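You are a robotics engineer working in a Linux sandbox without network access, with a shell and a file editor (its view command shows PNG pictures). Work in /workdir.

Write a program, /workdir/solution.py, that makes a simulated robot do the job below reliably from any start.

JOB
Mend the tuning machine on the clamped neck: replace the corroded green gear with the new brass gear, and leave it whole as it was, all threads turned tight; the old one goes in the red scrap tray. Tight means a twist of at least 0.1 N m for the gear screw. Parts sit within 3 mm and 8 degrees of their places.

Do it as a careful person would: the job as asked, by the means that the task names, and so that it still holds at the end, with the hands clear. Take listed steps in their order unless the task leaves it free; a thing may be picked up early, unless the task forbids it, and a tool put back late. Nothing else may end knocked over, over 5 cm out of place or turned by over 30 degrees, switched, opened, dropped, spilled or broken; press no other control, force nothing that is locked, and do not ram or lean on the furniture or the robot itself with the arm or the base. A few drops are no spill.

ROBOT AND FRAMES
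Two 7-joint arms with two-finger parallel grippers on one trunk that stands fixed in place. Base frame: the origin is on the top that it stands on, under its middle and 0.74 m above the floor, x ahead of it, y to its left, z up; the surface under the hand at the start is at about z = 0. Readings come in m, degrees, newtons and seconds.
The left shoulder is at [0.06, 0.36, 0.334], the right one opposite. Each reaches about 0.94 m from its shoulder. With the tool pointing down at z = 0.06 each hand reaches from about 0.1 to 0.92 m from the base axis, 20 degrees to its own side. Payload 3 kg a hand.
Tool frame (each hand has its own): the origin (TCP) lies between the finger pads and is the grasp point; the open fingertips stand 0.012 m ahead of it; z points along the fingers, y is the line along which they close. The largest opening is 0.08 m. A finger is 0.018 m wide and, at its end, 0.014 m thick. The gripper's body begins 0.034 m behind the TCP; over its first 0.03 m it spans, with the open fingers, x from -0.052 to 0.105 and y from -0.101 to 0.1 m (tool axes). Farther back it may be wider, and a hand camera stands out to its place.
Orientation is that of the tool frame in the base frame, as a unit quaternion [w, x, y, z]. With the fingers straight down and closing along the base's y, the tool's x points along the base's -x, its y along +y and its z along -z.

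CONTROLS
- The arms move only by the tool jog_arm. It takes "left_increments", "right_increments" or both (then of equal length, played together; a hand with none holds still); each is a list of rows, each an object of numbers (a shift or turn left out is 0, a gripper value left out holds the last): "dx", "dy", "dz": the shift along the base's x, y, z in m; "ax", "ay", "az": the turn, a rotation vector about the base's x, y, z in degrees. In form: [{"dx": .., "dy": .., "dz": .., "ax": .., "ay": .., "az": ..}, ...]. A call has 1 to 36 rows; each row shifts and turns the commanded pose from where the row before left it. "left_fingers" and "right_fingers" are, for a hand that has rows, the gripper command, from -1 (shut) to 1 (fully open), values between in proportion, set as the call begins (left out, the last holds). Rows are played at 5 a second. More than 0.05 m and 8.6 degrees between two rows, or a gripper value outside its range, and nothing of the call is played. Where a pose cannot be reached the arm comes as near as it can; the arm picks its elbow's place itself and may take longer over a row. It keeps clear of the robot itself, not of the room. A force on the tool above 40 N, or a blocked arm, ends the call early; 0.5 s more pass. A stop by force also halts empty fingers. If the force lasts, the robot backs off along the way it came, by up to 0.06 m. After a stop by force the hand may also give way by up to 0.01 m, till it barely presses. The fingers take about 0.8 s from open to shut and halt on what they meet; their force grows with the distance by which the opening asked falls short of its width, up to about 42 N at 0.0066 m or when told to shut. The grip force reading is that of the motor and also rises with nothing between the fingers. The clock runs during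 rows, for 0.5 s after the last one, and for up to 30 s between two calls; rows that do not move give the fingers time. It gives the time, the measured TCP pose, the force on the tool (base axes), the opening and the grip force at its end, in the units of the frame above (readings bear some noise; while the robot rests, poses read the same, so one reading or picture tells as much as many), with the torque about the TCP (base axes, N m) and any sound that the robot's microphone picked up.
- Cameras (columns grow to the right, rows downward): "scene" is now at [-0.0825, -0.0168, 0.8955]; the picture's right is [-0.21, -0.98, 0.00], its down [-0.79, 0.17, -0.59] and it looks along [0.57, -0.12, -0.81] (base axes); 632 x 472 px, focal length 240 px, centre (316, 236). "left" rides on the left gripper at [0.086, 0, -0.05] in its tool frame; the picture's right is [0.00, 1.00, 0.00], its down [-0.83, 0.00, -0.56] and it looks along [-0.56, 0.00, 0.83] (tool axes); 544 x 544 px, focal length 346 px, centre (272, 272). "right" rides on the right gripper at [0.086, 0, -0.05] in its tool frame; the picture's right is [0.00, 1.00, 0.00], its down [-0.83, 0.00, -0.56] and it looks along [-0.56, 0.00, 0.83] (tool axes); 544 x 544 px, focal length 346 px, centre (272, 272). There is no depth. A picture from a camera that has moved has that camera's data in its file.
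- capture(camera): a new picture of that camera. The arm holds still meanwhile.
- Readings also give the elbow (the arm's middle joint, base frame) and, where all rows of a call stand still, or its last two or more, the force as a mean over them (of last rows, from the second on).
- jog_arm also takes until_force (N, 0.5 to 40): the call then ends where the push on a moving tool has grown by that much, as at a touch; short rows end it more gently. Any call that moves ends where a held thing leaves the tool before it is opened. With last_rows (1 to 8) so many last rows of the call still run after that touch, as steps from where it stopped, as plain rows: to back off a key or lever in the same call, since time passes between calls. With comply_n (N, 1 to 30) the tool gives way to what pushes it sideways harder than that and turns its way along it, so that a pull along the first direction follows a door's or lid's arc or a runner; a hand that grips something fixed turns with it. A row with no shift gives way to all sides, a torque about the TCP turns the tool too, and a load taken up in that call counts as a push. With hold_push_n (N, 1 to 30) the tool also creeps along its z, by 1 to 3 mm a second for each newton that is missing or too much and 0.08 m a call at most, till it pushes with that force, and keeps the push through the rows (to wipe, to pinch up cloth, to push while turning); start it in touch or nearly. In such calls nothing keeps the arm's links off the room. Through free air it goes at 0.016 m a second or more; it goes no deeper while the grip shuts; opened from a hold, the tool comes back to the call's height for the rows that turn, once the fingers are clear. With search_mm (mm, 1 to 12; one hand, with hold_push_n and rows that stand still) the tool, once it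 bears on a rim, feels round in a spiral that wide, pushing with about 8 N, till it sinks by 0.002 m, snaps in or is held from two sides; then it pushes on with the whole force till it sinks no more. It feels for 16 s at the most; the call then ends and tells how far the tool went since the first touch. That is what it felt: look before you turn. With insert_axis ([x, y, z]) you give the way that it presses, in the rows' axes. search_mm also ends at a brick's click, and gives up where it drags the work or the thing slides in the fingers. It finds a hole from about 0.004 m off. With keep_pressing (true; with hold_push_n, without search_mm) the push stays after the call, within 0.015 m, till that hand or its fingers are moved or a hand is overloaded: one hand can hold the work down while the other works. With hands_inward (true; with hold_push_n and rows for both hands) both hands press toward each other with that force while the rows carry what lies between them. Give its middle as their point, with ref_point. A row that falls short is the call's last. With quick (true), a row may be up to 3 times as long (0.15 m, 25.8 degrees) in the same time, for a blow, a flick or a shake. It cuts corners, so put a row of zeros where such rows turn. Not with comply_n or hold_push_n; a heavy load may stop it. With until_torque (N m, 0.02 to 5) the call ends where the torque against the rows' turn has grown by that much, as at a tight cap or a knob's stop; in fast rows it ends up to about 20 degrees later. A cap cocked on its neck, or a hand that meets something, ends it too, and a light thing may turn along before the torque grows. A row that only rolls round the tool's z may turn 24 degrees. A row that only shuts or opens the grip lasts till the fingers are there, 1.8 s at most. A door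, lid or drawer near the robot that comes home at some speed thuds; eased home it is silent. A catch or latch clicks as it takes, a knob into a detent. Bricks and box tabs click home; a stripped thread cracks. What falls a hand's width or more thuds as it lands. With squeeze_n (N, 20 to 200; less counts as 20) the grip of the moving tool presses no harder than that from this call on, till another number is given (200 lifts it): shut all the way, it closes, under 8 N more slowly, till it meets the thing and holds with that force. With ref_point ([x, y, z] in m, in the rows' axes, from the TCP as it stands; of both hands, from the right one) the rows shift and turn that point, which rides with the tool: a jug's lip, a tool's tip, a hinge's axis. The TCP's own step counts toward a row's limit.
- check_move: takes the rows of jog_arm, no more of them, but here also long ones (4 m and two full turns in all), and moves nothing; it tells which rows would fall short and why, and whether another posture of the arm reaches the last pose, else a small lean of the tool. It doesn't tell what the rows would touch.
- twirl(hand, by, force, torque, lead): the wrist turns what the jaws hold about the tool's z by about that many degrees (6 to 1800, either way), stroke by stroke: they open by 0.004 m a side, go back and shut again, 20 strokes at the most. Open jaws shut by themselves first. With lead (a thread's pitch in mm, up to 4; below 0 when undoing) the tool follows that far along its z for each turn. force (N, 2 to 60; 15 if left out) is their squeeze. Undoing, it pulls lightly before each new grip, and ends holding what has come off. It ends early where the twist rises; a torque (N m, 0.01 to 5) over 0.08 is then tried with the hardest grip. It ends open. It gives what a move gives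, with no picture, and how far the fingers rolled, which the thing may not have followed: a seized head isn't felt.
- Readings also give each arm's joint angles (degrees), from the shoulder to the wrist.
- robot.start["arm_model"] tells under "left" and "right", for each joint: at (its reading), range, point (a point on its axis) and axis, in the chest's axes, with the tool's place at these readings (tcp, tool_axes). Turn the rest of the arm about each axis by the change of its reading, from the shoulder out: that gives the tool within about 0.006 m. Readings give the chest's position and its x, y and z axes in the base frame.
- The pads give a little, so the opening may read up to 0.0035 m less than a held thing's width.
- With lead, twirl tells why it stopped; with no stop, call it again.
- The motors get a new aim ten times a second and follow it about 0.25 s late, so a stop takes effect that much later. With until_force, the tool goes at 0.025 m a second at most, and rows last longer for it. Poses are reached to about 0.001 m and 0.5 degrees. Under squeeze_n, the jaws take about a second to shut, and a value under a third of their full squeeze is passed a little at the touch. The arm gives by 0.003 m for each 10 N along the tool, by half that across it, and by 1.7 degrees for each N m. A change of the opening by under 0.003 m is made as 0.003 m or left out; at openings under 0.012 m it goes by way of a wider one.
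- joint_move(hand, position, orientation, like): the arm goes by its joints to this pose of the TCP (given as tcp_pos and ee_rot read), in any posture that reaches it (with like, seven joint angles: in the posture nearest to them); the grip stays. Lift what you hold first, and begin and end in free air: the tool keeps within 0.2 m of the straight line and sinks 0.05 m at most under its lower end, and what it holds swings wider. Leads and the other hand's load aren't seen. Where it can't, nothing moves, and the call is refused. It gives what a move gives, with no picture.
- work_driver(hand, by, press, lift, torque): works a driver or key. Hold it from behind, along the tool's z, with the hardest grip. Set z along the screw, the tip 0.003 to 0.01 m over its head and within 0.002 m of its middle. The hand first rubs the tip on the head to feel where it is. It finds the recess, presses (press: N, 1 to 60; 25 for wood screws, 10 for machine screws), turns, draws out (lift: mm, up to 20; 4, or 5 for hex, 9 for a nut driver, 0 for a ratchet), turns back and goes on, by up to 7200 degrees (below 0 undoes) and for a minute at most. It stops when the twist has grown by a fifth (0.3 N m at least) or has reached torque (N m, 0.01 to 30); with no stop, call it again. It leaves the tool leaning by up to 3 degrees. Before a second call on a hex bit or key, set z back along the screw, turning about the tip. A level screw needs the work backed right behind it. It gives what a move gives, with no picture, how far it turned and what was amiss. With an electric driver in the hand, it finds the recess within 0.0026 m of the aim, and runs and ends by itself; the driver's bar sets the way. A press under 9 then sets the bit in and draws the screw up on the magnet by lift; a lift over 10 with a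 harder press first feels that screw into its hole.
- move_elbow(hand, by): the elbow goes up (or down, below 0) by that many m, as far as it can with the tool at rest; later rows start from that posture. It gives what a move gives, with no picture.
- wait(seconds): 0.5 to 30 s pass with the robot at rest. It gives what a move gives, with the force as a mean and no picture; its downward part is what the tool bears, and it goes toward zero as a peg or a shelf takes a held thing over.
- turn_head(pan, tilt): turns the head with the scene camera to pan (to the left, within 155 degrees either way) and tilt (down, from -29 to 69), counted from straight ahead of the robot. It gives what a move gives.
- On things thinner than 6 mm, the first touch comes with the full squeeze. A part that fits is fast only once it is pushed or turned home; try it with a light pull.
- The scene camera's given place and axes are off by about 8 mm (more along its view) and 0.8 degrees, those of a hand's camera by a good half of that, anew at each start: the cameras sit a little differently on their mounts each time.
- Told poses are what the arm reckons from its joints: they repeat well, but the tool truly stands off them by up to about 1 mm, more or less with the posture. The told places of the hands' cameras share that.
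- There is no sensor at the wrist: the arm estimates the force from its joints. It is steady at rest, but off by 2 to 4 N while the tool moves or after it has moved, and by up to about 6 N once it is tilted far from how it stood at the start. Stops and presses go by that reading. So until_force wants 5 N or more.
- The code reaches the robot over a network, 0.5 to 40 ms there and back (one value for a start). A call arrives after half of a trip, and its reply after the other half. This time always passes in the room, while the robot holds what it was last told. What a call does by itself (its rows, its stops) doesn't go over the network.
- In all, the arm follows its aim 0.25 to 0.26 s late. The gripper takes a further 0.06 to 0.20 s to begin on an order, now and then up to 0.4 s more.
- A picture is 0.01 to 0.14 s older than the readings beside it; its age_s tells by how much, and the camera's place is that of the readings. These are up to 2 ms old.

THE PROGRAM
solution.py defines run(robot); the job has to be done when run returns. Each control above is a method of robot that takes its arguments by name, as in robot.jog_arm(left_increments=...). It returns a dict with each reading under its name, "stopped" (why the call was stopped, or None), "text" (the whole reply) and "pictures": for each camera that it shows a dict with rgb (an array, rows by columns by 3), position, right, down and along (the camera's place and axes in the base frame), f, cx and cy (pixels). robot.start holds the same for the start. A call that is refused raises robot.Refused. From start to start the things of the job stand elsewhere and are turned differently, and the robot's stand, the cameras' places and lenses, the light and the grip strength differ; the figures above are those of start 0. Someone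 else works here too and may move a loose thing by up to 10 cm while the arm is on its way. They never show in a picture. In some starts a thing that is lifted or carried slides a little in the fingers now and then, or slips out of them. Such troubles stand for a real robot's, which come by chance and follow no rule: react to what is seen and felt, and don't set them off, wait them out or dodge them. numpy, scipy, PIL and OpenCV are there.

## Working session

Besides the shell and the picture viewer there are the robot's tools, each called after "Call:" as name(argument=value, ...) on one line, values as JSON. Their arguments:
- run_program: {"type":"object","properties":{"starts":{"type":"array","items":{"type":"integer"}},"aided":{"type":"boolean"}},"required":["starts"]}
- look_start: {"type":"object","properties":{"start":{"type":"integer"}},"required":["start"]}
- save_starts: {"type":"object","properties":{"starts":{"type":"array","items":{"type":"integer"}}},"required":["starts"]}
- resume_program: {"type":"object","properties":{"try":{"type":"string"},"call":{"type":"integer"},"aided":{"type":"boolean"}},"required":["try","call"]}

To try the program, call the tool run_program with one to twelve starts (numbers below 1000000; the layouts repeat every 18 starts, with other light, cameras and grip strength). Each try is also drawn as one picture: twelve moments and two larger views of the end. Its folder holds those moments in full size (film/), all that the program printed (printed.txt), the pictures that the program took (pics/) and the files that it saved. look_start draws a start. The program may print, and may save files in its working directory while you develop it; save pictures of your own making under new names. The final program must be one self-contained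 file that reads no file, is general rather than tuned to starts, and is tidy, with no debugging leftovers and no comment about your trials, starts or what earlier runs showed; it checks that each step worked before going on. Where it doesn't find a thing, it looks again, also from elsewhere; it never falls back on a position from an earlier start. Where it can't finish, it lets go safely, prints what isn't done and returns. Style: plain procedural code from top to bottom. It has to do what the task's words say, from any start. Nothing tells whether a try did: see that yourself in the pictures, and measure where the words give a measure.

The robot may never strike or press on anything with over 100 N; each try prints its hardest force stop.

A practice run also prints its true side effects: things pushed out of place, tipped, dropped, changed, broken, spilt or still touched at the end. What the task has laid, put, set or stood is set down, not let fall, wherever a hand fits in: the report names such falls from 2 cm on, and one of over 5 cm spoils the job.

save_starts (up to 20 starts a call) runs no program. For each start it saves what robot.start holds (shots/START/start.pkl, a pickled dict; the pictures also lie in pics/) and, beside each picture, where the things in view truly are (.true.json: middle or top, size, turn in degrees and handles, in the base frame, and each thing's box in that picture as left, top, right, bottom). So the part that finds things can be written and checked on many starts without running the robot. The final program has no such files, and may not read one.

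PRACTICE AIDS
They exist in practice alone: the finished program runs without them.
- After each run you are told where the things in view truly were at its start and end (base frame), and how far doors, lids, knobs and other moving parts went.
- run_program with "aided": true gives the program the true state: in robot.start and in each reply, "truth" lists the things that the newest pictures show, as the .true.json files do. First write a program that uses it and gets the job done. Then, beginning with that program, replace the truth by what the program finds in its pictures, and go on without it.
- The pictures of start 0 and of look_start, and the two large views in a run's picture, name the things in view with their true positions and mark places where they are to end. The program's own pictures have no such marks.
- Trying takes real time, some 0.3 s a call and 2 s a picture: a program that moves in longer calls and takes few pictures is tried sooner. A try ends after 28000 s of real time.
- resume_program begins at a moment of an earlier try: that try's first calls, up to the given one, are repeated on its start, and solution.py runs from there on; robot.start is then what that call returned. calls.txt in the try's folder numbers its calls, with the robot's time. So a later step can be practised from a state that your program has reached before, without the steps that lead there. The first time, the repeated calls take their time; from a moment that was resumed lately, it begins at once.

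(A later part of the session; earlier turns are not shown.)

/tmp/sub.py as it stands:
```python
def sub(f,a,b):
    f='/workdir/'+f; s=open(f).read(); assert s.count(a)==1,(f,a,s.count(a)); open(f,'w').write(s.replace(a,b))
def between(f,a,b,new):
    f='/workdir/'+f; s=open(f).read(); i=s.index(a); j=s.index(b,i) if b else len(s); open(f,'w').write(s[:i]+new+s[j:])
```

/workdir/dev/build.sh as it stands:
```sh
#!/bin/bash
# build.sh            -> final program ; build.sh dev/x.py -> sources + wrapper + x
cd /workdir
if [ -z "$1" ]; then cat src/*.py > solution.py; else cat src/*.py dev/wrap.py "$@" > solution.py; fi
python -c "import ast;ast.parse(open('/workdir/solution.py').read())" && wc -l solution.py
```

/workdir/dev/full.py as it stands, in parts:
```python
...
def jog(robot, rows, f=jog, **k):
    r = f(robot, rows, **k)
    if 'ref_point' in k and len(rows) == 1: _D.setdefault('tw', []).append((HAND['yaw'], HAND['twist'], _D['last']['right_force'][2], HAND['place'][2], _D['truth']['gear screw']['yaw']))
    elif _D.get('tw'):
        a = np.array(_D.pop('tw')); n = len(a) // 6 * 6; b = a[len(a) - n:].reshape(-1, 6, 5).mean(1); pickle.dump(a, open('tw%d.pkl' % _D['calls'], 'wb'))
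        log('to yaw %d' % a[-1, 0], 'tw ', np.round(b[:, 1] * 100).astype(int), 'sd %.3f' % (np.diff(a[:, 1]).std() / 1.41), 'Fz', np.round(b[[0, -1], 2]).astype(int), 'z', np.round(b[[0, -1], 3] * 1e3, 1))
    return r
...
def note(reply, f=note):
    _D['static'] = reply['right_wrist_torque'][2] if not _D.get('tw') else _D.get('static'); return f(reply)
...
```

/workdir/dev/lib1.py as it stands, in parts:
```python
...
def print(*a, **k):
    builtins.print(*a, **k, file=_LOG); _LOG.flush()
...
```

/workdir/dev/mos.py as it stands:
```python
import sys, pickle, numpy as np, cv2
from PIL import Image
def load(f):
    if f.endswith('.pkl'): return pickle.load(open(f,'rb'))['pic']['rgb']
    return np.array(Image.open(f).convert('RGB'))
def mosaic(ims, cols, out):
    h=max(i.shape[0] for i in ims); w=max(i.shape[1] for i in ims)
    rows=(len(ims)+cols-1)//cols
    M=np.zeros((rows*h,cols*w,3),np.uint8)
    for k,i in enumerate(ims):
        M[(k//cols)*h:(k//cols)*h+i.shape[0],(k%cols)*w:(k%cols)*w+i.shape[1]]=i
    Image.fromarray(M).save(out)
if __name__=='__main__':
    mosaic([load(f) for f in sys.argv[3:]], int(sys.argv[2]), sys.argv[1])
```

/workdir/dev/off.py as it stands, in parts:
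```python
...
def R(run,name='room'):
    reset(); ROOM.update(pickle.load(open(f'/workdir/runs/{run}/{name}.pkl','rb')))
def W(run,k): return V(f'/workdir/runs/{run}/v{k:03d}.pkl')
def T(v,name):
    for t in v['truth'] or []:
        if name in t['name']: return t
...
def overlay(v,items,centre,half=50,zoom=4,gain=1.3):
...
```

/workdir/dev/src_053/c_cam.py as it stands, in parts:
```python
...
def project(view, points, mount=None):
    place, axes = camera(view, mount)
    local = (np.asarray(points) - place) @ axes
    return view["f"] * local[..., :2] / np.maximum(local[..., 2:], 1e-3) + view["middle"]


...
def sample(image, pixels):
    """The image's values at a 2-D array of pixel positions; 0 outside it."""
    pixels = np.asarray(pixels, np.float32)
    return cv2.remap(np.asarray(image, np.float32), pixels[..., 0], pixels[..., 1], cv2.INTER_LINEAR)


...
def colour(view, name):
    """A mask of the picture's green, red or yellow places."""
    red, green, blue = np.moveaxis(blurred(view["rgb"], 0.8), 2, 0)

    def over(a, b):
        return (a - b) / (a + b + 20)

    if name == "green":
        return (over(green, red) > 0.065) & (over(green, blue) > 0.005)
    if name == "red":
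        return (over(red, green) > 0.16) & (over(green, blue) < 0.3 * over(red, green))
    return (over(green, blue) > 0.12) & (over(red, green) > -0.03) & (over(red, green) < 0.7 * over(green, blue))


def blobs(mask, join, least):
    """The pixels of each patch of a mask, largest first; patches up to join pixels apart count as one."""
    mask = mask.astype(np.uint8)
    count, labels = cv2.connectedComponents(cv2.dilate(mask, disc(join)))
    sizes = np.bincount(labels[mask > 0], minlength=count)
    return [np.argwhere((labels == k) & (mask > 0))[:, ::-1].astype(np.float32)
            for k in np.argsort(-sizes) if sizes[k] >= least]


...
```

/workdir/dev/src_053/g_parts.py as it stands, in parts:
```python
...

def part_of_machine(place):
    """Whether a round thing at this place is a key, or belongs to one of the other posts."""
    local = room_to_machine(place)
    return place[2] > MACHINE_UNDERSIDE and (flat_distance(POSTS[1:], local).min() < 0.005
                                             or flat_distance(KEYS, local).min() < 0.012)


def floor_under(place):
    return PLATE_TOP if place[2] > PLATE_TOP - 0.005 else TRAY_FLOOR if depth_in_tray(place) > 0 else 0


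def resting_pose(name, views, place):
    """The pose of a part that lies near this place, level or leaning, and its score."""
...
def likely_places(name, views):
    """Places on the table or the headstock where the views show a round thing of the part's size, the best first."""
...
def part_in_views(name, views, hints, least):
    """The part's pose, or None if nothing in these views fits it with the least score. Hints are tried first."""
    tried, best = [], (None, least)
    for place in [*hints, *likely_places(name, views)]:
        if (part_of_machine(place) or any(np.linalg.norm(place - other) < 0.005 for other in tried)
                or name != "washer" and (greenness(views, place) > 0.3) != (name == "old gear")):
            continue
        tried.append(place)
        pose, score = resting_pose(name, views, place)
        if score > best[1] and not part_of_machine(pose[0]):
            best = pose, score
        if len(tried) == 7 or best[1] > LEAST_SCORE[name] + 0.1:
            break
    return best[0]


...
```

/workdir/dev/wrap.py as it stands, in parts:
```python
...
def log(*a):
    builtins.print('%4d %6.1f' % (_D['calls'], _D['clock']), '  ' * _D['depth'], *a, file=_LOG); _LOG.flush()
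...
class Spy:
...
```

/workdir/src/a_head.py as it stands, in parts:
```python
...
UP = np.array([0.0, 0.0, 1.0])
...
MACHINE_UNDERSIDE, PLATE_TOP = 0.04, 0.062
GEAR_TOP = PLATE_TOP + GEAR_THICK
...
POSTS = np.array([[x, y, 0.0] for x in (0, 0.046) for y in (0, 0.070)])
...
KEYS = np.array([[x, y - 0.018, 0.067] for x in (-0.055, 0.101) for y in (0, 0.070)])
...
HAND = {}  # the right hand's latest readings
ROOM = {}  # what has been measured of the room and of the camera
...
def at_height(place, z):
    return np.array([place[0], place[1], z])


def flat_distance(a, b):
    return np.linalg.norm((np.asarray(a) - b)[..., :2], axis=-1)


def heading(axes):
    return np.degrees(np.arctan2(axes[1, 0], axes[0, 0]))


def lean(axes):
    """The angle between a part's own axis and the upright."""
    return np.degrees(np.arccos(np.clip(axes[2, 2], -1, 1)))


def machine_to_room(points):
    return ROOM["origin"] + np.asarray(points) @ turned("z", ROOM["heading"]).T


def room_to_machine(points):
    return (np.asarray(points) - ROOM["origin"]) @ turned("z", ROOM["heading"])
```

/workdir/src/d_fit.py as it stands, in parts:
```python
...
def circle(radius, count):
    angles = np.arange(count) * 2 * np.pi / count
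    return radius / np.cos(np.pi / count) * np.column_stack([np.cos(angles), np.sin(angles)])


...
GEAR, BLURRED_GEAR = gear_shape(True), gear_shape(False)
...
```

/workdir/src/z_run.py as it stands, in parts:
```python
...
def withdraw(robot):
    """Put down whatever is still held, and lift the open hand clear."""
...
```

```bash
cd /workdir; grep -v -E "fit_part|post_seen" runs/054_start83/log.txt | awk '$1>=230' | sed 's/(right hand): //; s/the force on the tool changed by as much as was asked.*as far along as/TOUCH/; s/stopped in //; s/; the commanded pose is now the measured one//; s/   */  /g' | cut -c1-150 | head -70
```

```text
 234  283.9  = resting_pose old gear [v45, v46, v47] (-208.6 79.7 7.9) -> [[(-210.4 79.4 8.0), h14.0 l0.0], 0.5093]
 234  283.9  = part_in_views old gear [v45, v46, v47] [(-208.6 79.7 7.9)] 0.3 -> [(-210.4 79.4 8.0), h14.0 l0.0]
 234  283.9  < locate  -> [[(-210.4 79.4 8.0), h14.0 l0.0], [v45, v46, v47]]
 234  283.9  TRUE corroded green gear (-209.7 78.9 8.0) 104.0 0
 234  283.9  < scrap_old_gear  -> None
 234  283.9  > fit_new_gear 
 234  283.9  > locate  new gear
 245  295.2  = resting_pose new gear [v48, v49, v50] (-117.4 -60.5 4.0) -> [[(-117.4 -60.5 4.0), h17.9 l0.0], 0.7367]
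 245  295.2  = part_in_views new gear [v48, v49, v50] [(-117.4 -60.5 4.0)] 0.3 -> [(-117.4 -60.5 4.0), h17.9 l0.0]
 245  295.2  < locate  -> [[(-117.4 -60.5 4.0), h17.9 l0.0], [v48, v49, v50]]
 245  295.2  TRUE new brass gear (-116.7 -60.1 4.0) 18.0 0
 245  295.2  = on_post new gear [(-117.4 -60.5 4.0), h17.9 l0.0] [v48, v49, v50] 0.062 -> False
 246  295.2  = plan_grasp  new gear [(-117.4 -60.5 4.0), h17.9 l0.0] -> [[(-117.4 -60.5 13.3), 17.87, 0], (-117.4 -60.5 48.3), 0.037]
 246  295.2  > pick_up  new gear [(-117.4 -60.5 4.0), h17.9 l0.0] [[(-117.4 -60.5 13.3), 17.87, 0], (-117.4 -60.5 48.3), 0.037]
 250  300.6  = take_hold  new gear [(-117.4 -60.5 4.0), h17.9 l0.0] [[(-117.4 -60.5 13.3), 17.87, 0], (-117.4 -60.5 48.3), 0.037] -> False
 250  300.6  < pick_up  -> False
 250  300.6  > locate  new gear
 262  311.3  = resting_pose new gear [v52, v53, v54] (-117.4 -60.5 4.0) -> [[(-109.5 -62.7 4.0), h-22.0 l0.0], 0.01185]
 262  311.3  = resting_pose new gear [v52, v53, v54] (-48.7 -1.9 8.0) -> [[(-44.4 0.6 4.0), h31.6 l0.0], 0.4406]
 262  311.3  = part_in_views new gear [v52, v53, v54] [(-117.4 -60.5 4.0)] 0.3 -> [(-44.4 0.6 4.0), h31.6 l0.0]
 271  321.2  = resting_pose new gear [v55, v56, v57] (-44.4 0.6 4.0) -> [[(-45.4 1.3 4.0), h32.1 l0.0], 0.5637]
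 271  321.2  = part_in_views new gear [v55, v56, v57] [(-44.4 0.6 4.0)] 0.3 -> [(-45.4 1.3 4.0), h32.1 l0.0]
 271  321.2  < locate  -> [[(-45.4 1.3 4.0), h32.1 l0.0], [v55, v56, v57]]
 271  321.2  TRUE new brass gear (-44.7 0.9 4.0) 33.0 0
 271  321.2  = on_post new gear [(-45.4 1.3 4.0), h32.1 l0.0] [v55, v56, v57] 0.062 -> False
 271  321.2  = plan_grasp  new gear [(-45.4 1.3 4.0), h32.1 l0.0] -> None
 271  321.2  = plan_grasp  new gear [(-45.4 1.3 4.0), h32.1 l0.0] -> None
 271  321.2  > pick_up  new gear [(-45.4 1.3 4.0), h32.1 l0.0] None
 271  321.2  > rake_out  new gear (-45.4 1.3 4.0)
 271  321.2  > find_driver 
 281  333.5  < find_driver  -> [(-335.4 -92.3 133.0), h28.2 l0.0]
 281  333.5  > plan_driver  [(-335.4 -92.3 133.0), h28.2 l0.0]
 285  333.5  < plan_driver  -> [(-335.4 -92.3 133.0), -1.798, 10]
 285  333.5  > take_driver  [(-335.4 -92.3 133.0), -1.798, 10]
 292  349.8  < take_driver  -> True
 295  349.8  = plan_rake  (-45.4 1.3 6.0) -> [[(-167.5 0.3 216.4), 0, -19.67], (-1128.7 54.9 866.0), (-713.2 -4.6 0.0)]
 299  365.5  STOP row 20 TOUCH  (-105.5 0.4 111.4) [0.9, 0.6, -0.3] 0.0251
 302  376.5  > put_back_driver 
 303  378.6  JM [24.6, -24.1, 16.4, 162.4, -14.0, 25.9, 52.2] [21.5, -31.6, 18.6, 160.7, 18.8, 59.1, 27.7]
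 304  378.6  JM done [21.5, -31.6, 18.4, 160.8, 18.9, 58.8, 27.6] [-0.042, -0.372, 0.644] 0.0251
 308  382.6  TRUE load [  0.9  -0.5 -128.2] centre in hand [  0.8  -0.4 -52.4] room (-334.7 -91.1 192.0) yaw 179.0 tilt 0 [0.115, 0.27] gap 0.0251 scr
 316  398.0  STOP row 18 TOUCH  (-335.7 -89.7 132.6) [0.5, 0.5, -1.0] 0.0251
 318  405.3  < put_back_driver  -> None
 318  405.3  < rake_out  -> None
 318  405.3  < pick_up  -> False
 318  405.3  > locate  new gear
 328  415.8  = resting_pose new gear [v65, v66, v67] (-130.0 -58.2 4.0) -> [[(-130.0 -55.7 4.0), h21.5 l0.0], 0.7057]
 328  415.8  = part_in_views new gear [v65, v66, v67] [(-130.0 -58.2 4.0)] 0.3 -> [(-130.0 -55.7 4.0), h21.5 l0.0]
 328  415.8  < locate  -> [[(-130.0 -55.7 4.0), h21.5 l0.0], [v65, v66, v67]]
 328  415.8  TRUE new brass gear (-129.7 -56.1 4.0) 22.0 0
 328  415.8  = on_post new gear [(-130.0 -55.7 4.0), h21.5 l0.0] [v65, v66, v67] 0.062 -> False
 329  415.8  = plan_grasp  new gear [(-130.0 -55.7 4.0), h21.5 l0.0] -> [[(-130.0 -55.7 13.3), 21.53, 0], (-130.0 -55.7 48.3), 0.037]
 329  415.8  > pick_up  new gear [(-130.0 -55.7 4.0), h21.5 l0.0] [[(-130.0 -55.7 13.3), 21.53, 0], (-130.0 -55.7 48.3), 0.037]
 336  427.1  = take_hold  new gear [(-130.0 -55.7 4.0), h21.5 l0.0] [[(-130.0 -55.7 13.3), 21.53, 0], (-130.0 -55.7 48.3), 0.037] -> True
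 337  429.4  < pick_up  -> True
 337  429.4  > put_on_post  new gear 0.062
 339  432.6  STOP row 8 the held thing left the tool (-26.9 -11.6 98.5) [-0.2, -1.1, -0.2] 0.0
 339  432.6  < put_on_post  -> False
 339  432.6  > locate  new gear
 349  442.8  = resting_pose new gear [v69, v70, v71] (-26.9 -11.6 30.0) -> [[(-28.5 -7.5 4.0), h-7.6 l0.0], 0.01898]
 349  442.8  = resting_pose new gear [v69, v70, v71] (-1.8 65.6 70.0) -> [[(-1.3 65.3 74.0), h-33.5 l0.0], 0.1907]
 349  442.8  = resting_pose new gear [v69, v70, v71] (38.6 -6.4 74.0) -> [[(39.1 -4.1 74.0), h26.8 l0.0], 0.1191]
 349  442.8  = resting_pose new gear [v69, v70, v71] (-131.0 18.2 -1.0) -> [[(-132.9 23.1 4.0), h-48.4 l0.0], 0.1518]
 349  442.8  = resting_pose new gear [v69, v70, v71] (-163.6 101.4 -2.0) -> [[(-163.0 98.5 8.0), h-20.7 l0.0], 0.08877]
 349  442.8  = resting_pose new gear [v69, v70, v71] (-7.7 32.8 65.0) -> [[(-9.4 30.6 66.0), h1.9 l0.0], 0.07858]
 349  442.8  = resting_pose new gear [v69, v70, v71] (3.4 -7.2 62.0) -> [[(1.5 -9.3 66.0), h28.0 l0.0], 0.1103]
 349  442.8  = part_in_views new gear [v69, v70, v71] [(-26.9 -11.6 30.0)] 0.3 -> None
 355  453.1  = resting_pose new gear [v72, v73] (-25.3 35.9 67.0) -> [[(-26.0 37.3 66.0), h36.1 l0.0], 0.09562]
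 355  453.1  = resting_pose new gear [v72, v73] (-44.1 -92.7 72.0) -> [[(-41.7 -92.7 66.0), h-18.5 l0.0], 0.1247]
 355  453.1  = resting_pose new gear [v72, v73] (-213.1 113.1 10.0) -> [[(-209.1 116.1 17.9), h27.9 l43.8], 0.1497]
```

```bash
cd /workdir; export OMP_NUM_THREADS=1 OPENBLAS_NUM_THREADS=1; cat > dev/_a.py <<'E'
exec(open('/workdir/dev/off.py').read())
run='054_start83'; R(run)
vs=[W(run,k) for k in (69,70,71)]
t=T(vs[0],'brass'); print(t)
c=np.array(t['centre'])+ROOM['offset']
print(room_to_machine(c), [ (room_to_machine(p)*1e3).round() for p in likely_places('new gear',vs)[:8]])
pose,s=resting_pose('new gear',vs,c); print(room_to_machine(pose[0]),lean(pose[1]),heading(pose[1]),s)
cv2.imwrite('/workdir/pics/d83.png',np.hstack([overlay(v,[(GEAR,pose)],c,half=80,zoom=3,gain=1) for v in vs])[...,::-1])
# scores of the gear's shape on bare keys
import random
res=[]
for d in sorted(glob.glob('/workdir/runs/05[34]_start*')):
    run=d.split('/')[-1]; R(run)
    L=open(d+'/log.txt').read()
    import re
    m=re.findall(r'< locate +-> .*\[v(\d+), v(\d+), v(\d+)\]',L)[-1]
    if run=='054_start83': continue
    vs=[W(run,int(k)) for k in m]
    for key in KEYS[:1]:
        p=machine_to_room(key)
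        pose,s=resting_pose('new gear',vs,p)
        face=p+np.column_stack([circle(0.0105,24),np.full(24,0.003)])
        post=machine_to_room(GEAR_TOP*UP)+np.column_stack([circle(0.0108,24),np.zeros(24)])
        res.append((s,pose[0][2],max(sample(colour(v,'yellow'),project(v,face[None])).mean() for v in vs),max(sample(colour(v,'yellow'),project(v,post[None])).mean() for v in vs)))
print(np.array(res).round(3).T)
E
python dev/_a.py; grep -n '"yellow"' src/*.py
```

```text
{'name': 'new brass gear', 'centre': [0.58, -0.075, 0.073], 'size': [0.028, 0.028, 0.008], 'yaw': 65.0, 'tilt': 5, 'foot_top_z': [0.067, 0.079]}
[-0.0484 -0.0215  0.0722] [array([-2., 66., 70.]), array([-54., -21.,  72.]), array([-54., -20.,  73.]), array([-57.,  49.,  66.]), array([42., -2., 69.]), array([-52.,  47.,  83.]), array([-55.,  49.,  66.]), array([44.,  1., 63.])]
[-0.0497 -0.0205  0.074 ] 1.2074182697257333e-06 -26.167420521616748 0.41260074295405225
[[0.047 0.05  0.038 0.057 0.041 0.049 0.058 0.063 0.049 0.047 0.057 0.069 0.058 0.067 0.074 0.048 0.054 0.048 0.049 0.063 0.063 0.048 0.069]
 [0.07  0.07  0.074 0.071 0.074 0.066 0.07  0.066 0.074 0.071 0.071 0.066 0.069 0.066 0.066 0.071 0.069 0.074 0.074 0.071 0.066 0.07  0.066]
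 [0.    0.    0.    0.    0.    0.    0.    0.    0.    0.    0.    0.    0.    0.    0.    0.    0.    0.    0.    0.    0.    0.    0.   ]
 [1.    0.985 1.    1.    1.    1.    1.    1.    1.    1.    1.    1.    1.    1.    1.    1.    1.    0.994 1.    1.    1.    1.    1.   ]]
```

View /workdir/pics/d83.png

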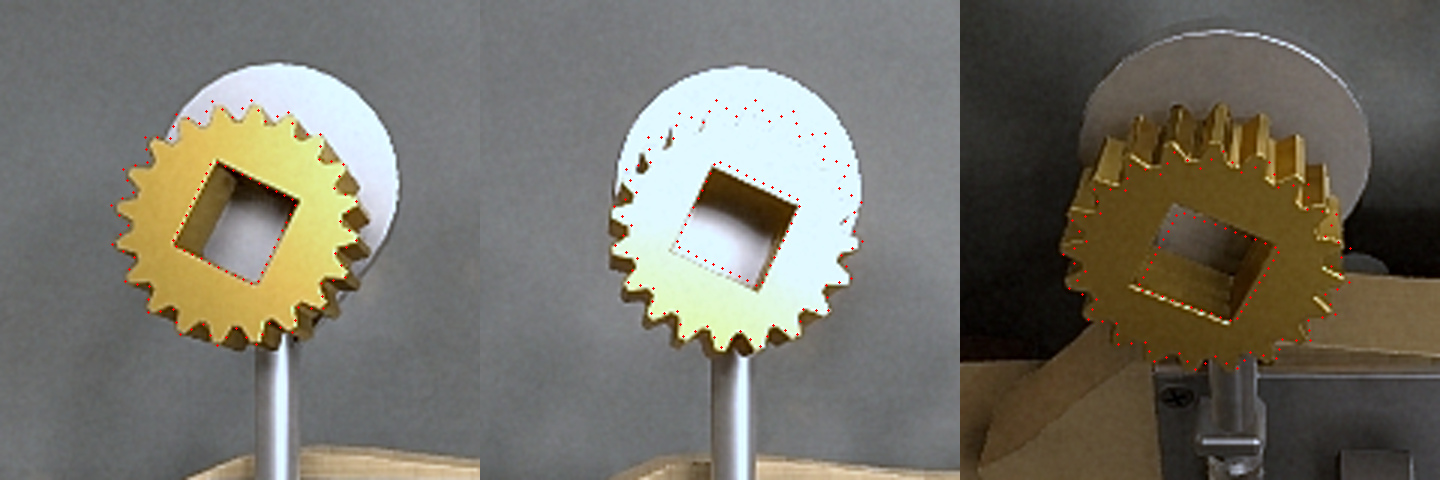

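```bash
cd /workdir; export OMP_NUM_THREADS=1 OPENBLAS_NUM_THREADS=1; cat > dev/_a.py <<'E'
exec(open('/workdir/dev/off.py').read())
import re
res={}
for d in sorted(glob.glob('/workdir/runs/05[34]_start*'))[::2]:
    run=d.split('/')[-1]; R(run)
    L=open(d+'/log.txt').read()
    m=re.findall(r'< locate +-> .*\[v(\d+), v(\d+), v(\d+)\]',L)[-1]
    w=re.findall(r'part_in_views new gear \[v(\d+), v(\d+)\]',L)[0]
    for tag,ks in (('close',m),('wide',w)):
        vs=[W(run,int(k)) for k in ks]
        for name in ('washer','new gear'):
            res.setdefault((tag,name),[]).append(max(resting_pose(name,vs,machine_to_room(key))[1] for key in KEYS[:2]))
for k,v in res.items(): print(k,np.round(v,2))
E
python dev/_a.py
cat > dev/_e.py <<'E'
import sys; sys.path.insert(0,'/workdir/dev')
from sub import *
between('src/g_parts.py','def part_of_machine','def floor_under','''def on_other_post(place):
    return place[2] > MACHINE_UNDERSIDE and flat_distance(POSTS[1:], room_to_machine(place)).min() < 0.005


''')
s=open('/workdir/src/g_parts.py').read().replace('part_of_machine','on_other_post').replace('len(tried) == 7','len(tried) == 10'); open('/workdir/src/g_parts.py','w').write(s)
sub('src/c_cam.py',"green, red or yellow","green or red")
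between('src/c_cam.py','    if name == "red"','\n\ndef blobs','''    return (over(red, green) > 0.16) & (over(green, blue) < 0.3 * over(red, green))
''')
sub('dev/full.py',"    elif _D.get('tw'):\n        a = np.array(_D.pop('tw')); n = len(a) // 6 * 6;","    elif _D.get('tw'):\n        a = np.array(_D.pop('tw')); a = np.vstack([a] * 6) if len(a) < 6 else a; n = len(a) // 6 * 6;")
E
python dev/_e.py; grep -n "part_of_machine" src/*.py dev/full.py
cat > dev/s5.py <<'E'

def run(robot):
    robot = Spy(robot)
    ROOM.update(pickle.load(open('/workdir/runs/054_start83/room.pkl', 'rb'))); HAND['part'] = None
    note(robot.start); ROOM['places']['new gear'] = at_height(HAND['place'], 0.03); ROOM['obstacles'].pop('new gear', 0)
    for step in (fit_new_gear, put_back_screw, run_screw_home, tighten_screw): step(robot)
    withdraw(robot)
E
dev/build.sh dev/full.py dev/s5.py
```

```text
('close', 'washer') [0.19 0.12 0.19 0.26 0.26 0.27 0.24 0.3  0.24 0.24 0.24 0.26]
('close', 'new gear') [0.06 0.06 0.06 0.06 0.07 0.07 0.06 0.07 0.07 0.06 0.07 0.07]
('wide', 'washer') [0.29 0.32 0.35 0.28 0.33 0.28 0.31 0.39 0.24 0.33 0.32 0.4 ]
('wide', 'new gear') [0.07 0.06 0.06 0.07 0.06 0.06 0.06 0.06 0.06 0.06 0.07 0.08]
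1628 solution.py
```

Call:
resume_program(try="054_start83", call=339, aided=true)

```text
start 83: the program ran to its end; ended at 805 s after 332 calls; force stops 0; side effects: none; picture: runs/055_start83/film.png
truly, at the start (base frame, m): new brass gear middle [0.512, -0.115, 0.004], turned 18.0 degrees; thick gear washer middle [0.629, -0.055, 0.072], turned 180.0 degrees; gear screw middle [0.629, -0.055, 0.071], turned -180.0 degrees; corroded green gear middle [0.629, -0.055, 0.066], turned 180.0 degrees; tray top [0.419, 0.024, 0.004], turned 69.0 degrees; leaflet middle [0.399, -0.345, 0.133], turned -178.0 degrees; green cross screwdriver middle [0.294, -0.146, 0.082], turned -180.0 degrees; red scrap tray middle [0.419, 0.024, 0.011], turned 69.0 degrees
truly, at the end (base frame, m): corroded green gear middle [0.419, 0.024, 0.008], turned 104.0 degrees; tray top [0.419, 0.024, 0.004], turned 69.0 degrees; green cross screwdriver middle [0.293, -0.144, 0.082], turned 178.0 degrees; leaflet middle [0.399, -0.345, 0.133], turned -178.0 degrees; red scrap tray middle [0.419, 0.024, 0.011], turned 69.0 degrees
```

```bash
cd /workdir; dev/L 055_start83 "driver|idle" | head -40; tail -4 runs/055_start83/log.txt
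```

```text
  0  0.0  > fit_new_gear 
  10  442.8  < locate  -> [[(-50.0 -20.1 74.0), h-26.0 l0.0], [v1, v2, v3]]
  10  442.8  TRUE new brass gear (-48.7 -20.1 73.0) 65.0 5
  11  442.8  = plan_grasp  new gear [(-50.0 -20.1 74.0), h-26.0 l0.0] -> [[(-50.0 -20.1 83.3), 64.02, 0], (-50.0 -20.1 118.3), 0.037]
  19  458.6  < pick_up  -> True
  21  460.8  > square_up_gear 
  24  462.8  < square_up_gear  -> True
  24  462.8  TRUE new brass gear (0.3 0.9 84.0) 89.0 5
  30  470.9  STOP row 23 TOUCH  (0.3 -1.2 77.1) [0.1, -0.2, 1.8] 0.027
  43  484.4  < locate  -> [[(-0.1 -0.0 66.0), h0.9 l0.0], [v8, v9, v10]]
  43  484.4  TRUE new brass gear (0.3 -0.1 66.0) 92.0 0
  43  484.4  < fit_new_gear  -> None
  43  484.4  > put_back_screw 
  53  494.4  < locate  -> [[(-131.0 21.9 2.0), h0.0 l0.0], [v11, v12, v13]]
  53  494.4  TRUE thick gear washer (-130.7 21.9 2.0) 136.0 0
  53  494.4  TRUE gear screw (-130.7 21.9 7.0) 78.0 0
  54  494.4  = plan_grasp  washer [(-131.0 21.9 2.0), h0.0 l0.0] -> [[(-131.0 21.9 12.7), 9.402, 0], (-131.0 21.9 47.7), 0.027]
  62  508.8  < pick_up  -> True
  75  524.3  STOP row 24 TOUCH  (0.6 1.2 83.5) [0.1, 0.0, 1.2] 0.0167
  87  536.9  < locate  -> [[(0.3 0.6 72.0), h0.0 l0.0], [v18, v19, v20]]
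  87  536.9  TRUE thick gear washer (0.3 0.9 72.0) -144.0 0
  87  536.9  TRUE gear screw (0.3 -0.1 75.0) 158.0 0
  87  536.9  < put_back_screw  -> None
  87  536.9  > run_screw_home 
  87  536.9  > turn_screw  0.004 7 True
 110  558.7  GRIP 19.8
 145  617.1  < turn_screw  -> True
 145  617.1  TRUE gear screw (0.3 -0.1 71.0) 137.0 0
 154  627.2  STOP row 20 TOUCH  (0.8 0.4 89.7) [1.0, 0.1, 2.4] 0.0
 156  628.9  = feel_head  -> 6.626e-05
 167  640.2  < locate  -> [[(0.2 0.8 72.0), h0.0 l0.0], [v29, v30, v31]]
 167  640.2  TRUE thick gear washer (0.3 0.9 72.0) -146.0 0
 167  640.2  TRUE gear screw (0.3 -0.1 71.0) 137.0 0
 167  640.2  < run_screw_home  -> None
 167  640.2  > tighten_screw 
 188  668.6  > drive_screw 
 202  683.3  TRUE load [  -0.  -1.9 -129. ] centre in hand [  0.6  -1.3 -51.9] room (1.3 0.9 192.0) yaw -39.0 tilt 1 [0.114, 0.269] gap 0.0251 screw 137.0
 203  684.4  to yaw 140 tw  [9 9] sd 0.093 Fz [-1 -1] z [243.1 243.2]
 213  694.8  STOP row 22 TOUCH  (0.2 2.1 205.2) [-0.4, -0.7, 0.0] 0.0251
 286  749.9  to yaw 0 tw  [19 10  2 10  7 12  6 13 28 32 38] sd 0.078 Fz [4 3] z [204.5 203.6]
 330  802.0     TRUE end centre in hand [ -36.3   30.  -141.9] room (-335.7 -89.1 82.0) yaw 178.0 tilt 1 [0.004, 0.159] gap 0.0798 screw 96.0
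 330  802.0     TRUE new brass gear (0.3 -0.1 66.0) 87.0 0
 330  802.0     TRUE thick gear washer (1.3 0.9 72.0) -157.0 0
 330  802.0     TRUE gear screw (0.3 -0.1 71.0) 96.0 0
```

```bash
cd /workdir; cat > dev/_a.py <<'E'
import glob,re,collections
C=collections.Counter()
for f in sorted(glob.glob('/workdir/runs/0[345]*_start*/log.txt')):
    ph=None; L=open(f).read().split('\n')
    for l in L:
        m=re.search(r'> (take_driver|drive_screw|put_back_driver|find_driver|locate|pick_up|turn_screw|rake_out) +(old gear|new gear|washer)?',l)
        if m:
            ph=m[1]+' '+(m[2] or '') ; C['n '+ph]+=1
        if 'held thing left' in l:
            C['slip '+str(ph)]+=1
            if 'driv' in str(ph): print(f.split('/')[-2],ph,l[:110])
print(sorted(C.items()))
E
python dev/_a.py; cat dev/tq.py | head -30
```

```text
048_start84 take_driver   435  543.0      STOP stopped in row 14 (right hand): the held thing left the tool; the commanded pose is now 
053_start110 drive_screw   758  887.6      STOP stopped in row 10 (right hand): the held thing left the tool; the commanded pose is now 
[('n drive_screw ', 90), ('n find_driver ', 171), ('n locate new gear', 271), ('n locate old gear', 122), ('n locate washer', 279), ('n pick_up new gear', 125), ('n pick_up old gear', 62), ('n pick_up washer', 122), ('n put_back_driver ', 90), ('n rake_out new gear', 14), ('n take_driver ', 99), ('n turn_screw ', 127), ('slip drive_screw ', 1), ('slip locate new gear', 1), ('slip pick_up new gear', 5), ('slip pick_up old gear', 2), ('slip pick_up washer', 1), ('slip rake_out new gear', 1), ('slip take_driver ', 1), ('slip turn_screw ', 3)]
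def run(robot):
    robot = Spy(robot)
    ROOM.update(pickle.load(open('/workdir/runs/022_start6/room.pkl', 'rb'))); HAND['part'] = None
    note(robot.start)
    def tq(tag):
        r = _D['last']; log(tag, 'yaw %.1f' % HAND['yaw'], 'tq', r['right_wrist_torque'], 'F', r['right_force'], r['right_grasp_force'], r['right_finger_gap'])
    def screw():
        robot.capture(camera='right'); log('   SCREW', _D['truth']['gear screw']['yaw'], _D['truth']['new brass gear']['yaw'])
    jaws_round_head(robot); screw()
    for lim in (0.05, 0.1):
        roll(robot, 195); tq('air before')
        jog(robot, [row(turn=5 * HAND['axes'][:, 2])] * 36, until_torque=lim); tq('air %g' % lim)
    for lim in (0.1, 0.1, 0.12, 0.12, 0.14, 0.16, 0.2, None, None, None, None, 0.1, 0.12, 0.14, 0.16, 0.2):
        roll(robot, 195); tq('open'); grip(robot, 0); tq('shut')
        if lim: jog(robot, [row(turn=3 * HAND['axes'][:, 2])] * 36, until_torque=lim)
        else: roll(robot, -55, 5)
        tq('lim %s' % lim); note(robot.wait(seconds=0.5)); tq('wait')
        grip(robot, SCREW_OPENING); tq('opened'); screw()
```

```bash
cd /workdir; for f in runs/0[345]*_start*/log.txt; do awk -v f=$f '/> pick_up/{p=$5} /> (locate|turn_screw|rake_out|find_driver)/{p=""} /held thing left/{if(p=="washer") print f, $0}' $f; done | cut -c1-220; cp -r src dev/src_055; dev/build.sh dev/full.py
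```

```text
runs/054_start142/log.txt  336  410.6      STOP stopped in row 1 (right hand): the held thing left the tool; the commanded pose is now the measured one (0.7 -0.9 107.3) [0.1, -1.3, 3.1] 0.0
1621 solution.py
```

Call:
run_program(starts=[143,144,145,146,147,148,149,151,152,154,156,158], aided=true)

```text
start 143: the program ran to its end; ended at 681 s after 549 calls; force stops 0; side effects: none; picture: runs/056_start143/film.png
truly, at the start (base frame, m): new brass gear middle [0.422, -0.13, 0.004], turned 55.0 degrees; thick gear washer middle [0.629, -0.105, 0.072], turned 180.0 degrees; gear screw middle [0.629, -0.105, 0.071], turned -180.0 degrees; corroded green gear middle [0.629, -0.105, 0.066], turned 180.0 degrees; tray top [0.523, -0.031, 0.004], turned -70.0 degrees; leaflet middle [0.405, -0.405, 0.133], turned 173.0 degrees; red scrap tray middle [0.523, -0.031, 0.011], turned -70.0 degrees; green cross screwdriver middle [0.294, -0.196, 0.082], turned -180.0 degrees
truly, at the end (base frame, m): thick gear washer middle [0.629, -0.105, 0.072], turned -166.0 degrees; gear screw middle [0.629, -0.105, 0.071], turned 91.0 degrees; corroded green gear middle [0.502, -0.026, 0.008], turned 89.0 degrees; tray top [0.523, -0.031, 0.004], turned -70.0 degrees; green cross screwdriver middle [0.292, -0.195, 0.082], turned 180.0 degrees; leaflet middle [0.405, -0.405, 0.133], turned 173.0 degrees; red scrap tray middle [0.523, -0.031, 0.011], turned -70.0 degrees
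The new gear is on, its screw is tight and the old gear lies in the tray.

start 144: the program ran to its end; ended at 677 s after 541 calls; force stops 0; side effects: none; picture: runs/056_start144/film.png
truly, at the start (base frame, m): new brass gear middle [0.551, -0.192, 0.004], turned -3.0 degrees; thick gear washer middle [0.629, -0.205, 0.072], turned 180.0 degrees; gear screw middle [0.629, -0.205, 0.071], turned -180.0 degrees; corroded green gear middle [0.629, -0.205, 0.066], turned 180.0 degrees; tray top [0.401, -0.208, 0.004], turned -172.0 degrees; green cross screwdriver middle [0.294, -0.296, 0.082], turned -180.0 degrees; leaflet middle [0.409, -0.5, 0.133], turned -173.0 degrees; red scrap tray middle [0.401, -0.208, 0.011], turned -172.0 degrees
truly, at the end (base frame, m): new brass gear middle [0.629, -0.205, 0.066], turned 88.0 degrees; thick gear washer middle [0.629, -0.205, 0.072], turned -164.0 degrees; gear screw middle [0.629, -0.205, 0.071], turned 94.0 degrees; corroded green gear middle [0.401, -0.209, 0.008], turned 165.0 degrees; tray top [0.401, -0.208, 0.004], turned -172.0 degrees; green cross screwdriver middle [0.293, -0.295, 0.082], turned 180.0 degrees; leaflet middle [0.409, -0.5, 0.133], turned -173.0 degrees; red scrap tray middle [0.401, -0.208, 0.011], turned -172.0 degrees
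The new gear is on, its screw is tight and the old gear lies in the tray.

start 145: the program ran to its end; ended at 646 s after 517 calls; force stops 0; side effects: none; picture: runs/056_start145/film.png
truly, at the start (base frame, m): new brass gear middle [0.37, -0.051, 0.004], turned 5.0 degrees; thick gear washer middle [0.629, -0.105, 0.072], turned 180.0 degrees; gear screw middle [0.629, -0.105, 0.071], turned -180.0 degrees; corroded green gear middle [0.629, -0.105, 0.066], turned 180.0 degrees; tray top [0.453, -0.189, 0.004], turned -41.0 degrees; leaflet middle [0.396, -0.395, 0.133], turned 177.0 degrees; red scrap tray middle [0.453, -0.189, 0.011], turned -41.0 degrees; green cross screwdriver middle [0.294, -0.196, 0.082], turned -180.0 degrees
truly, at the end (base frame, m): corroded green gear middle [0.455, -0.189, 0.008], turned 104.0 degrees; tray top [0.453, -0.189, 0.004], turned -41.0 degrees; green cross screwdriver middle [0.294, -0.194, 0.082], turned -179.0 degrees; leaflet middle [0.396, -0.395, 0.133], turned 177.0 degrees; red scrap tray middle [0.453, -0.189, 0.011], turned -41.0 degrees
The new gear is on, its screw is tight and the old gear lies in the tray.

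start 146: the program ran to its end; ended at 678 s after 537 calls; force stops 0; side effects: none; picture: runs/056_start146/film.png
truly, at the start (base frame, m): corroded green gear middle [0.629, -0.105, 0.066], turned 180.0 degrees; tray top [0.549, -0.138, 0.004], turned 63.0 degrees; leaflet middle [0.396, -0.371, 0.133], turned -178.0 degrees; green cross screwdriver middle [0.294, -0.196, 0.082], turned -180.0 degrees; red scrap tray middle [0.549, -0.138, 0.011], turned 63.0 degrees
truly, at the end (base frame, m): corroded green gear middle [0.544, -0.149, 0.008], turned 105.0 degrees; tray top [0.549, -0.138, 0.004], turned 63.0 degrees; green cross screwdriver middle [0.292, -0.195, 0.082], turned -180.0 degrees; leaflet middle [0.396, -0.371, 0.133], turned -178.0 degrees; red scrap tray middle [0.549, -0.138, 0.011], turned 63.0 degrees
The new gear is on, its screw is tight and the old gear lies in the tray.

start 147: the program ran to its end; ended at 668 s after 554 calls; force stops 0; side effects: none; picture: runs/056_start147/film.png
truly, at the start (base frame, m): new brass gear middle [0.526, -0.196, 0.004], turned 164.0 degrees; thick gear washer middle [0.629, -0.105, 0.072], turned 180.0 degrees; gear screw middle [0.629, -0.105, 0.071], turned 180.0 degrees; corroded green gear middle [0.629, -0.105, 0.066], turned 180.0 degrees; tray top [0.396, -0.074, 0.004], turned 155.0 degrees; leaflet middle [0.416, -0.4, 0.133], turned 179.0 degrees; green cross screwdriver middle [0.294, -0.196, 0.082], turned 180.0 degrees; red scrap tray middle [0.396, -0.074, 0.011], turned 155.0 degrees
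truly, at the end (base frame, m): thick gear washer middle [0.63, -0.105, 0.072], turned -152.0 degrees; gear screw middle [0.629, -0.105, 0.071], turned 98.0 degrees; corroded green gear middle [0.397, -0.076, 0.008], turned 150.0 degrees; tray top [0.396, -0.074, 0.004], turned 155.0 degrees; green cross screwdriver middle [0.293, -0.195, 0.082], turned -180.0 degrees; leaflet middle [0.416, -0.4, 0.133], turned 179.0 degrees; red scrap tray middle [0.396, -0.074, 0.011], turned 155.0 degrees
The new gear is on, its screw is tight and the old gear lies in the tray.

start 148: the program ran to its end; ended at 656 s after 535 calls; force stops 0; side effects: none; picture: runs/056_start148/film.png
truly, at the start (base frame, m): new brass gear middle [0.404, -0.166, 0.004], turned -76.0 degrees; thick gear washer middle [0.629, -0.105, 0.072], turned 180.0 degrees; gear screw middle [0.629, -0.105, 0.071], turned 180.0 degrees; corroded green gear middle [0.629, -0.105, 0.066], turned 180.0 degrees; tray top [0.518, -0.063, 0.004], turned -99.0 degrees; leaflet middle [0.396, -0.421, 0.133], turned 177.0 degrees; green cross screwdriver middle [0.294, -0.196, 0.082], turned 180.0 degrees; red scrap tray middle [0.518, -0.063, 0.011], turned -99.0 degrees
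truly, at the end (base frame, m): new brass gear middle [0.629, -0.105, 0.066], turned -179.0 degrees; thick gear washer middle [0.63, -0.104, 0.072], turned 169.0 degrees; gear screw middle [0.629, -0.105, 0.071], turned 73.0 degrees; corroded green gear middle [0.512, -0.075, 0.008], turned 76.0 degrees; tray top [0.518, -0.063, 0.004], turned -99.0 degrees; green cross screwdriver middle [0.293, -0.196, 0.082], turned 180.0 degrees; leaflet middle [0.396, -0.421, 0.133], turned 177.0 degrees; red scrap tray middle [0.518, -0.063, 0.011], turned -99.0 degrees
The new gear is on, its screw is tight and the old gear lies in the tray.

start 149: the program ran to its end; ended at 687 s after 584 calls; force stops 0; side effects: none; picture: runs/056_start149/film.png
truly, at the start (base frame, m): new brass gear middle [0.46, -0.129, 0.004], turned -46.0 degrees; thick gear washer middle [0.629, -0.105, 0.072], turned 180.0 degrees; gear screw middle [0.629, -0.105, 0.071], turned 180.0 degrees; corroded green gear middle [0.629, -0.105, 0.066], turned 180.0 degrees; tray top [0.498, -0.03, 0.004], turned -4.0 degrees; leaflet middle [0.394, -0.39, 0.133], turned 175.0 degrees; green cross screwdriver middle [0.294, -0.196, 0.082], turned 180.0 degrees; red scrap tray middle [0.498, -0.03, 0.011], turned -4.0 degrees
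truly, at the end (base frame, m): corroded green gear middle [0.498, -0.031, 0.008], turned 45.0 degrees; tray top [0.498, -0.03, 0.004], turned -4.0 degrees; green cross screwdriver middle [0.293, -0.196, 0.082], turned 180.0 degrees; leaflet middle [0.394, -0.39, 0.133], turned 175.0 degrees; red scrap tray middle [0.498, -0.03, 0.011], turned -4.0 degrees
The new gear is on, its screw is tight and the old gear lies in the tray.

start 151: the program ran to its end; ended at 664 s after 530 calls; force stops 1, the hardest at 40 N; side effects: none; picture: runs/056_start151/film.png
truly, at the start (base frame, m): new brass gear middle [0.428, 0.011, 0.004], turned 40.0 degrees; corroded green gear middle [0.629, -0.055, 0.066], turned 180.0 degrees; tray top [0.55, -0.005, 0.004], turned 96.0 degrees; leaflet middle [0.388, -0.391, 0.133], turned -179.0 degrees; green cross screwdriver middle [0.294, -0.146, 0.082], turned -180.0 degrees; red scrap tray middle [0.55, -0.005, 0.011], turned 96.0 degrees
truly, at the end (base frame, m): corroded green gear middle [0.539, 0.005, 0.008], turned 76.0 degrees; tray top [0.55, -0.005, 0.004], turned 96.0 degrees; green cross screwdriver middle [0.293, -0.145, 0.082], turned -180.0 degrees; leaflet middle [0.388, -0.391, 0.133], turned -179.0 degrees; red scrap tray middle [0.55, -0.005, 0.011], turned 96.0 degrees
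The new gear is on, its screw is tight and the old gear lies in the tray.

start 152: the program ran to its end; ended at 778 s after 546 calls; force stops 0; side effects: none; picture: runs/056_start152/film.png
truly, at the start (base frame, m): new brass gear middle [0.54, -0.189, 0.004], turned -133.0 degrees; thick gear washer middle [0.629, -0.105, 0.072], turned 180.0 degrees; gear screw middle [0.629, -0.105, 0.071], turned 180.0 degrees; corroded green gear middle [0.629, -0.105, 0.066], turned 180.0 degrees; tray top [0.501, 0.005, 0.004], turned 54.0 degrees; leaflet middle [0.411, -0.388, 0.133], turned -171.0 degrees; green cross screwdriver middle [0.294, -0.196, 0.082], turned 180.0 degrees; red scrap tray middle [0.501, 0.005, 0.011], turned 54.0 degrees
truly, at the end (base frame, m): new brass gear middle [0.629, -0.105, 0.066], turned 178.0 degrees; thick gear washer middle [0.63, -0.105, 0.072], turned -169.0 degrees; gear screw middle [0.629, -0.105, 0.071], turned 90.0 degrees; corroded green gear middle [0.501, 0.004, 0.008], turned 75.0 degrees; tray top [0.501, 0.005, 0.004], turned 54.0 degrees; green cross screwdriver middle [0.461, -0.067, 0.013], turned -146.0 degrees; red scrap tray middle [0.501, 0.005, 0.011], turned 54.0 degrees; leaflet middle [0.411, -0.388, 0.133], turned -171.0 degrees
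Stopped, since the driver cannot be used, and the twist that the fingers gave the screw is too small to be felt. Not done: tighten the screw and put the driver back.

start 154: the program ran to its end; ended at 662 s after 535 calls; force stops 0; side effects: none; picture: runs/056_start154/film.png
truly, at the start (base frame, m): new brass gear middle [0.45, -0.111, 0.004], turned -108.0 degrees; thick gear washer middle [0.629, -0.105, 0.072], turned 180.0 degrees; gear screw middle [0.629, -0.105, 0.071], turned 180.0 degrees; corroded green gear middle [0.629, -0.105, 0.066], turned 180.0 degrees; tray top [0.559, -0.082, 0.004], turned 2.0 degrees; leaflet middle [0.399, -0.375, 0.133], turned -178.0 degrees; red scrap tray middle [0.559, -0.082, 0.011], turned 2.0 degrees; green cross screwdriver middle [0.294, -0.196, 0.082], turned 180.0 degrees
truly, at the end (base frame, m): thick gear washer middle [0.629, -0.104, 0.072], turned 90.0 degrees; gear screw middle [0.629, -0.105, 0.071], turned -29.0 degrees; corroded green gear middle [0.537, -0.082, 0.008], turned 90.0 degrees; tray top [0.559, -0.082, 0.004], turned 2.0 degrees; green cross screwdriver middle [0.294, -0.196, 0.082], turned -180.0 degrees; leaflet middle [0.399, -0.375, 0.133], turned -178.0 degrees; red scrap tray middle [0.559, -0.082, 0.011], turned 2.0 degrees
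The new gear is on, its screw is tight and the old gear lies in the tray.

start 156: the program ran to its end; ended at 736 s after 618 calls; force stops 0; side effects: none; picture: runs/056_start156/film.png
truly, at the start (base frame, m): new brass gear middle [0.504, -0.039, 0.004], turned -168.0 degrees; thick gear washer middle [0.629, -0.105, 0.072], turned 180.0 degrees; gear screw middle [0.629, -0.105, 0.071], turned 180.0 degrees; corroded green gear middle [0.629, -0.105, 0.066], turned 180.0 degrees; tray top [0.362, -0.08, 0.004], turned 180.0 degrees; leaflet middle [0.408, -0.37, 0.133], turned -168.0 degrees; green cross screwdriver middle [0.294, -0.196, 0.082], turned 180.0 degrees; red scrap tray middle [0.362, -0.08, 0.011], turned 180.0 degrees
truly, at the end (base frame, m): new brass gear middle [0.629, -0.105, 0.066], turned -91.0 degrees; thick gear washer middle [0.629, -0.105, 0.072], turned -164.0 degrees; gear screw middle [0.629, -0.105, 0.071], turned 82.0 degrees; corroded green gear middle [0.363, -0.081, 0.008], turned -165.0 degrees; tray top [0.362, -0.08, 0.004], turned 180.0 degrees; green cross screwdriver middle [0.293, -0.195, 0.082], turned -179.0 degrees; leaflet middle [0.408, -0.37, 0.133], turned -168.0 degrees; red scrap tray middle [0.362, -0.08, 0.011], turned 180.0 degrees
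The new gear is on, its screw is tight and the old gear lies in the tray.

start 158: the program ran to its end; ended at 622 s after 523 calls; force stops 0; side effects: none; picture: runs/056_start158/film.png
truly, at the start (base frame, m): new brass gear middle [0.473, -0.031, 0.004], turned -173.0 degrees; thick gear washer middle [0.629, -0.105, 0.072], turned 180.0 degrees; gear screw middle [0.629, -0.105, 0.071], turned -180.0 degrees; corroded green gear middle [0.629, -0.105, 0.066], turned 180.0 degrees; tray top [0.362, -0.08, 0.004], turned 180.0 degrees; leaflet middle [0.399, -0.354, 0.133], turned 179.0 degrees; green cross screwdriver middle [0.294, -0.196, 0.082], turned -180.0 degrees; red scrap tray middle [0.362, -0.08, 0.011], turned 180.0 degrees
truly, at the end (base frame, m): new brass gear middle [0.629, -0.105, 0.066], turned -91.0 degrees; thick gear washer middle [0.63, -0.105, 0.072], turned -166.0 degrees; corroded green gear middle [0.363, -0.08, 0.008], turned -180.0 degrees; tray top [0.362, -0.08, 0.004], turned 180.0 degrees; green cross screwdriver middle [0.295, -0.195, 0.082], turned -180.0 degrees; leaflet middle [0.399, -0.354, 0.133], turned 179.0 degrees; red scrap tray middle [0.362, -0.08, 0.011], turned 180.0 degrees
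The new gear is on, its screw is tight and the old gear lies in the tray.
```

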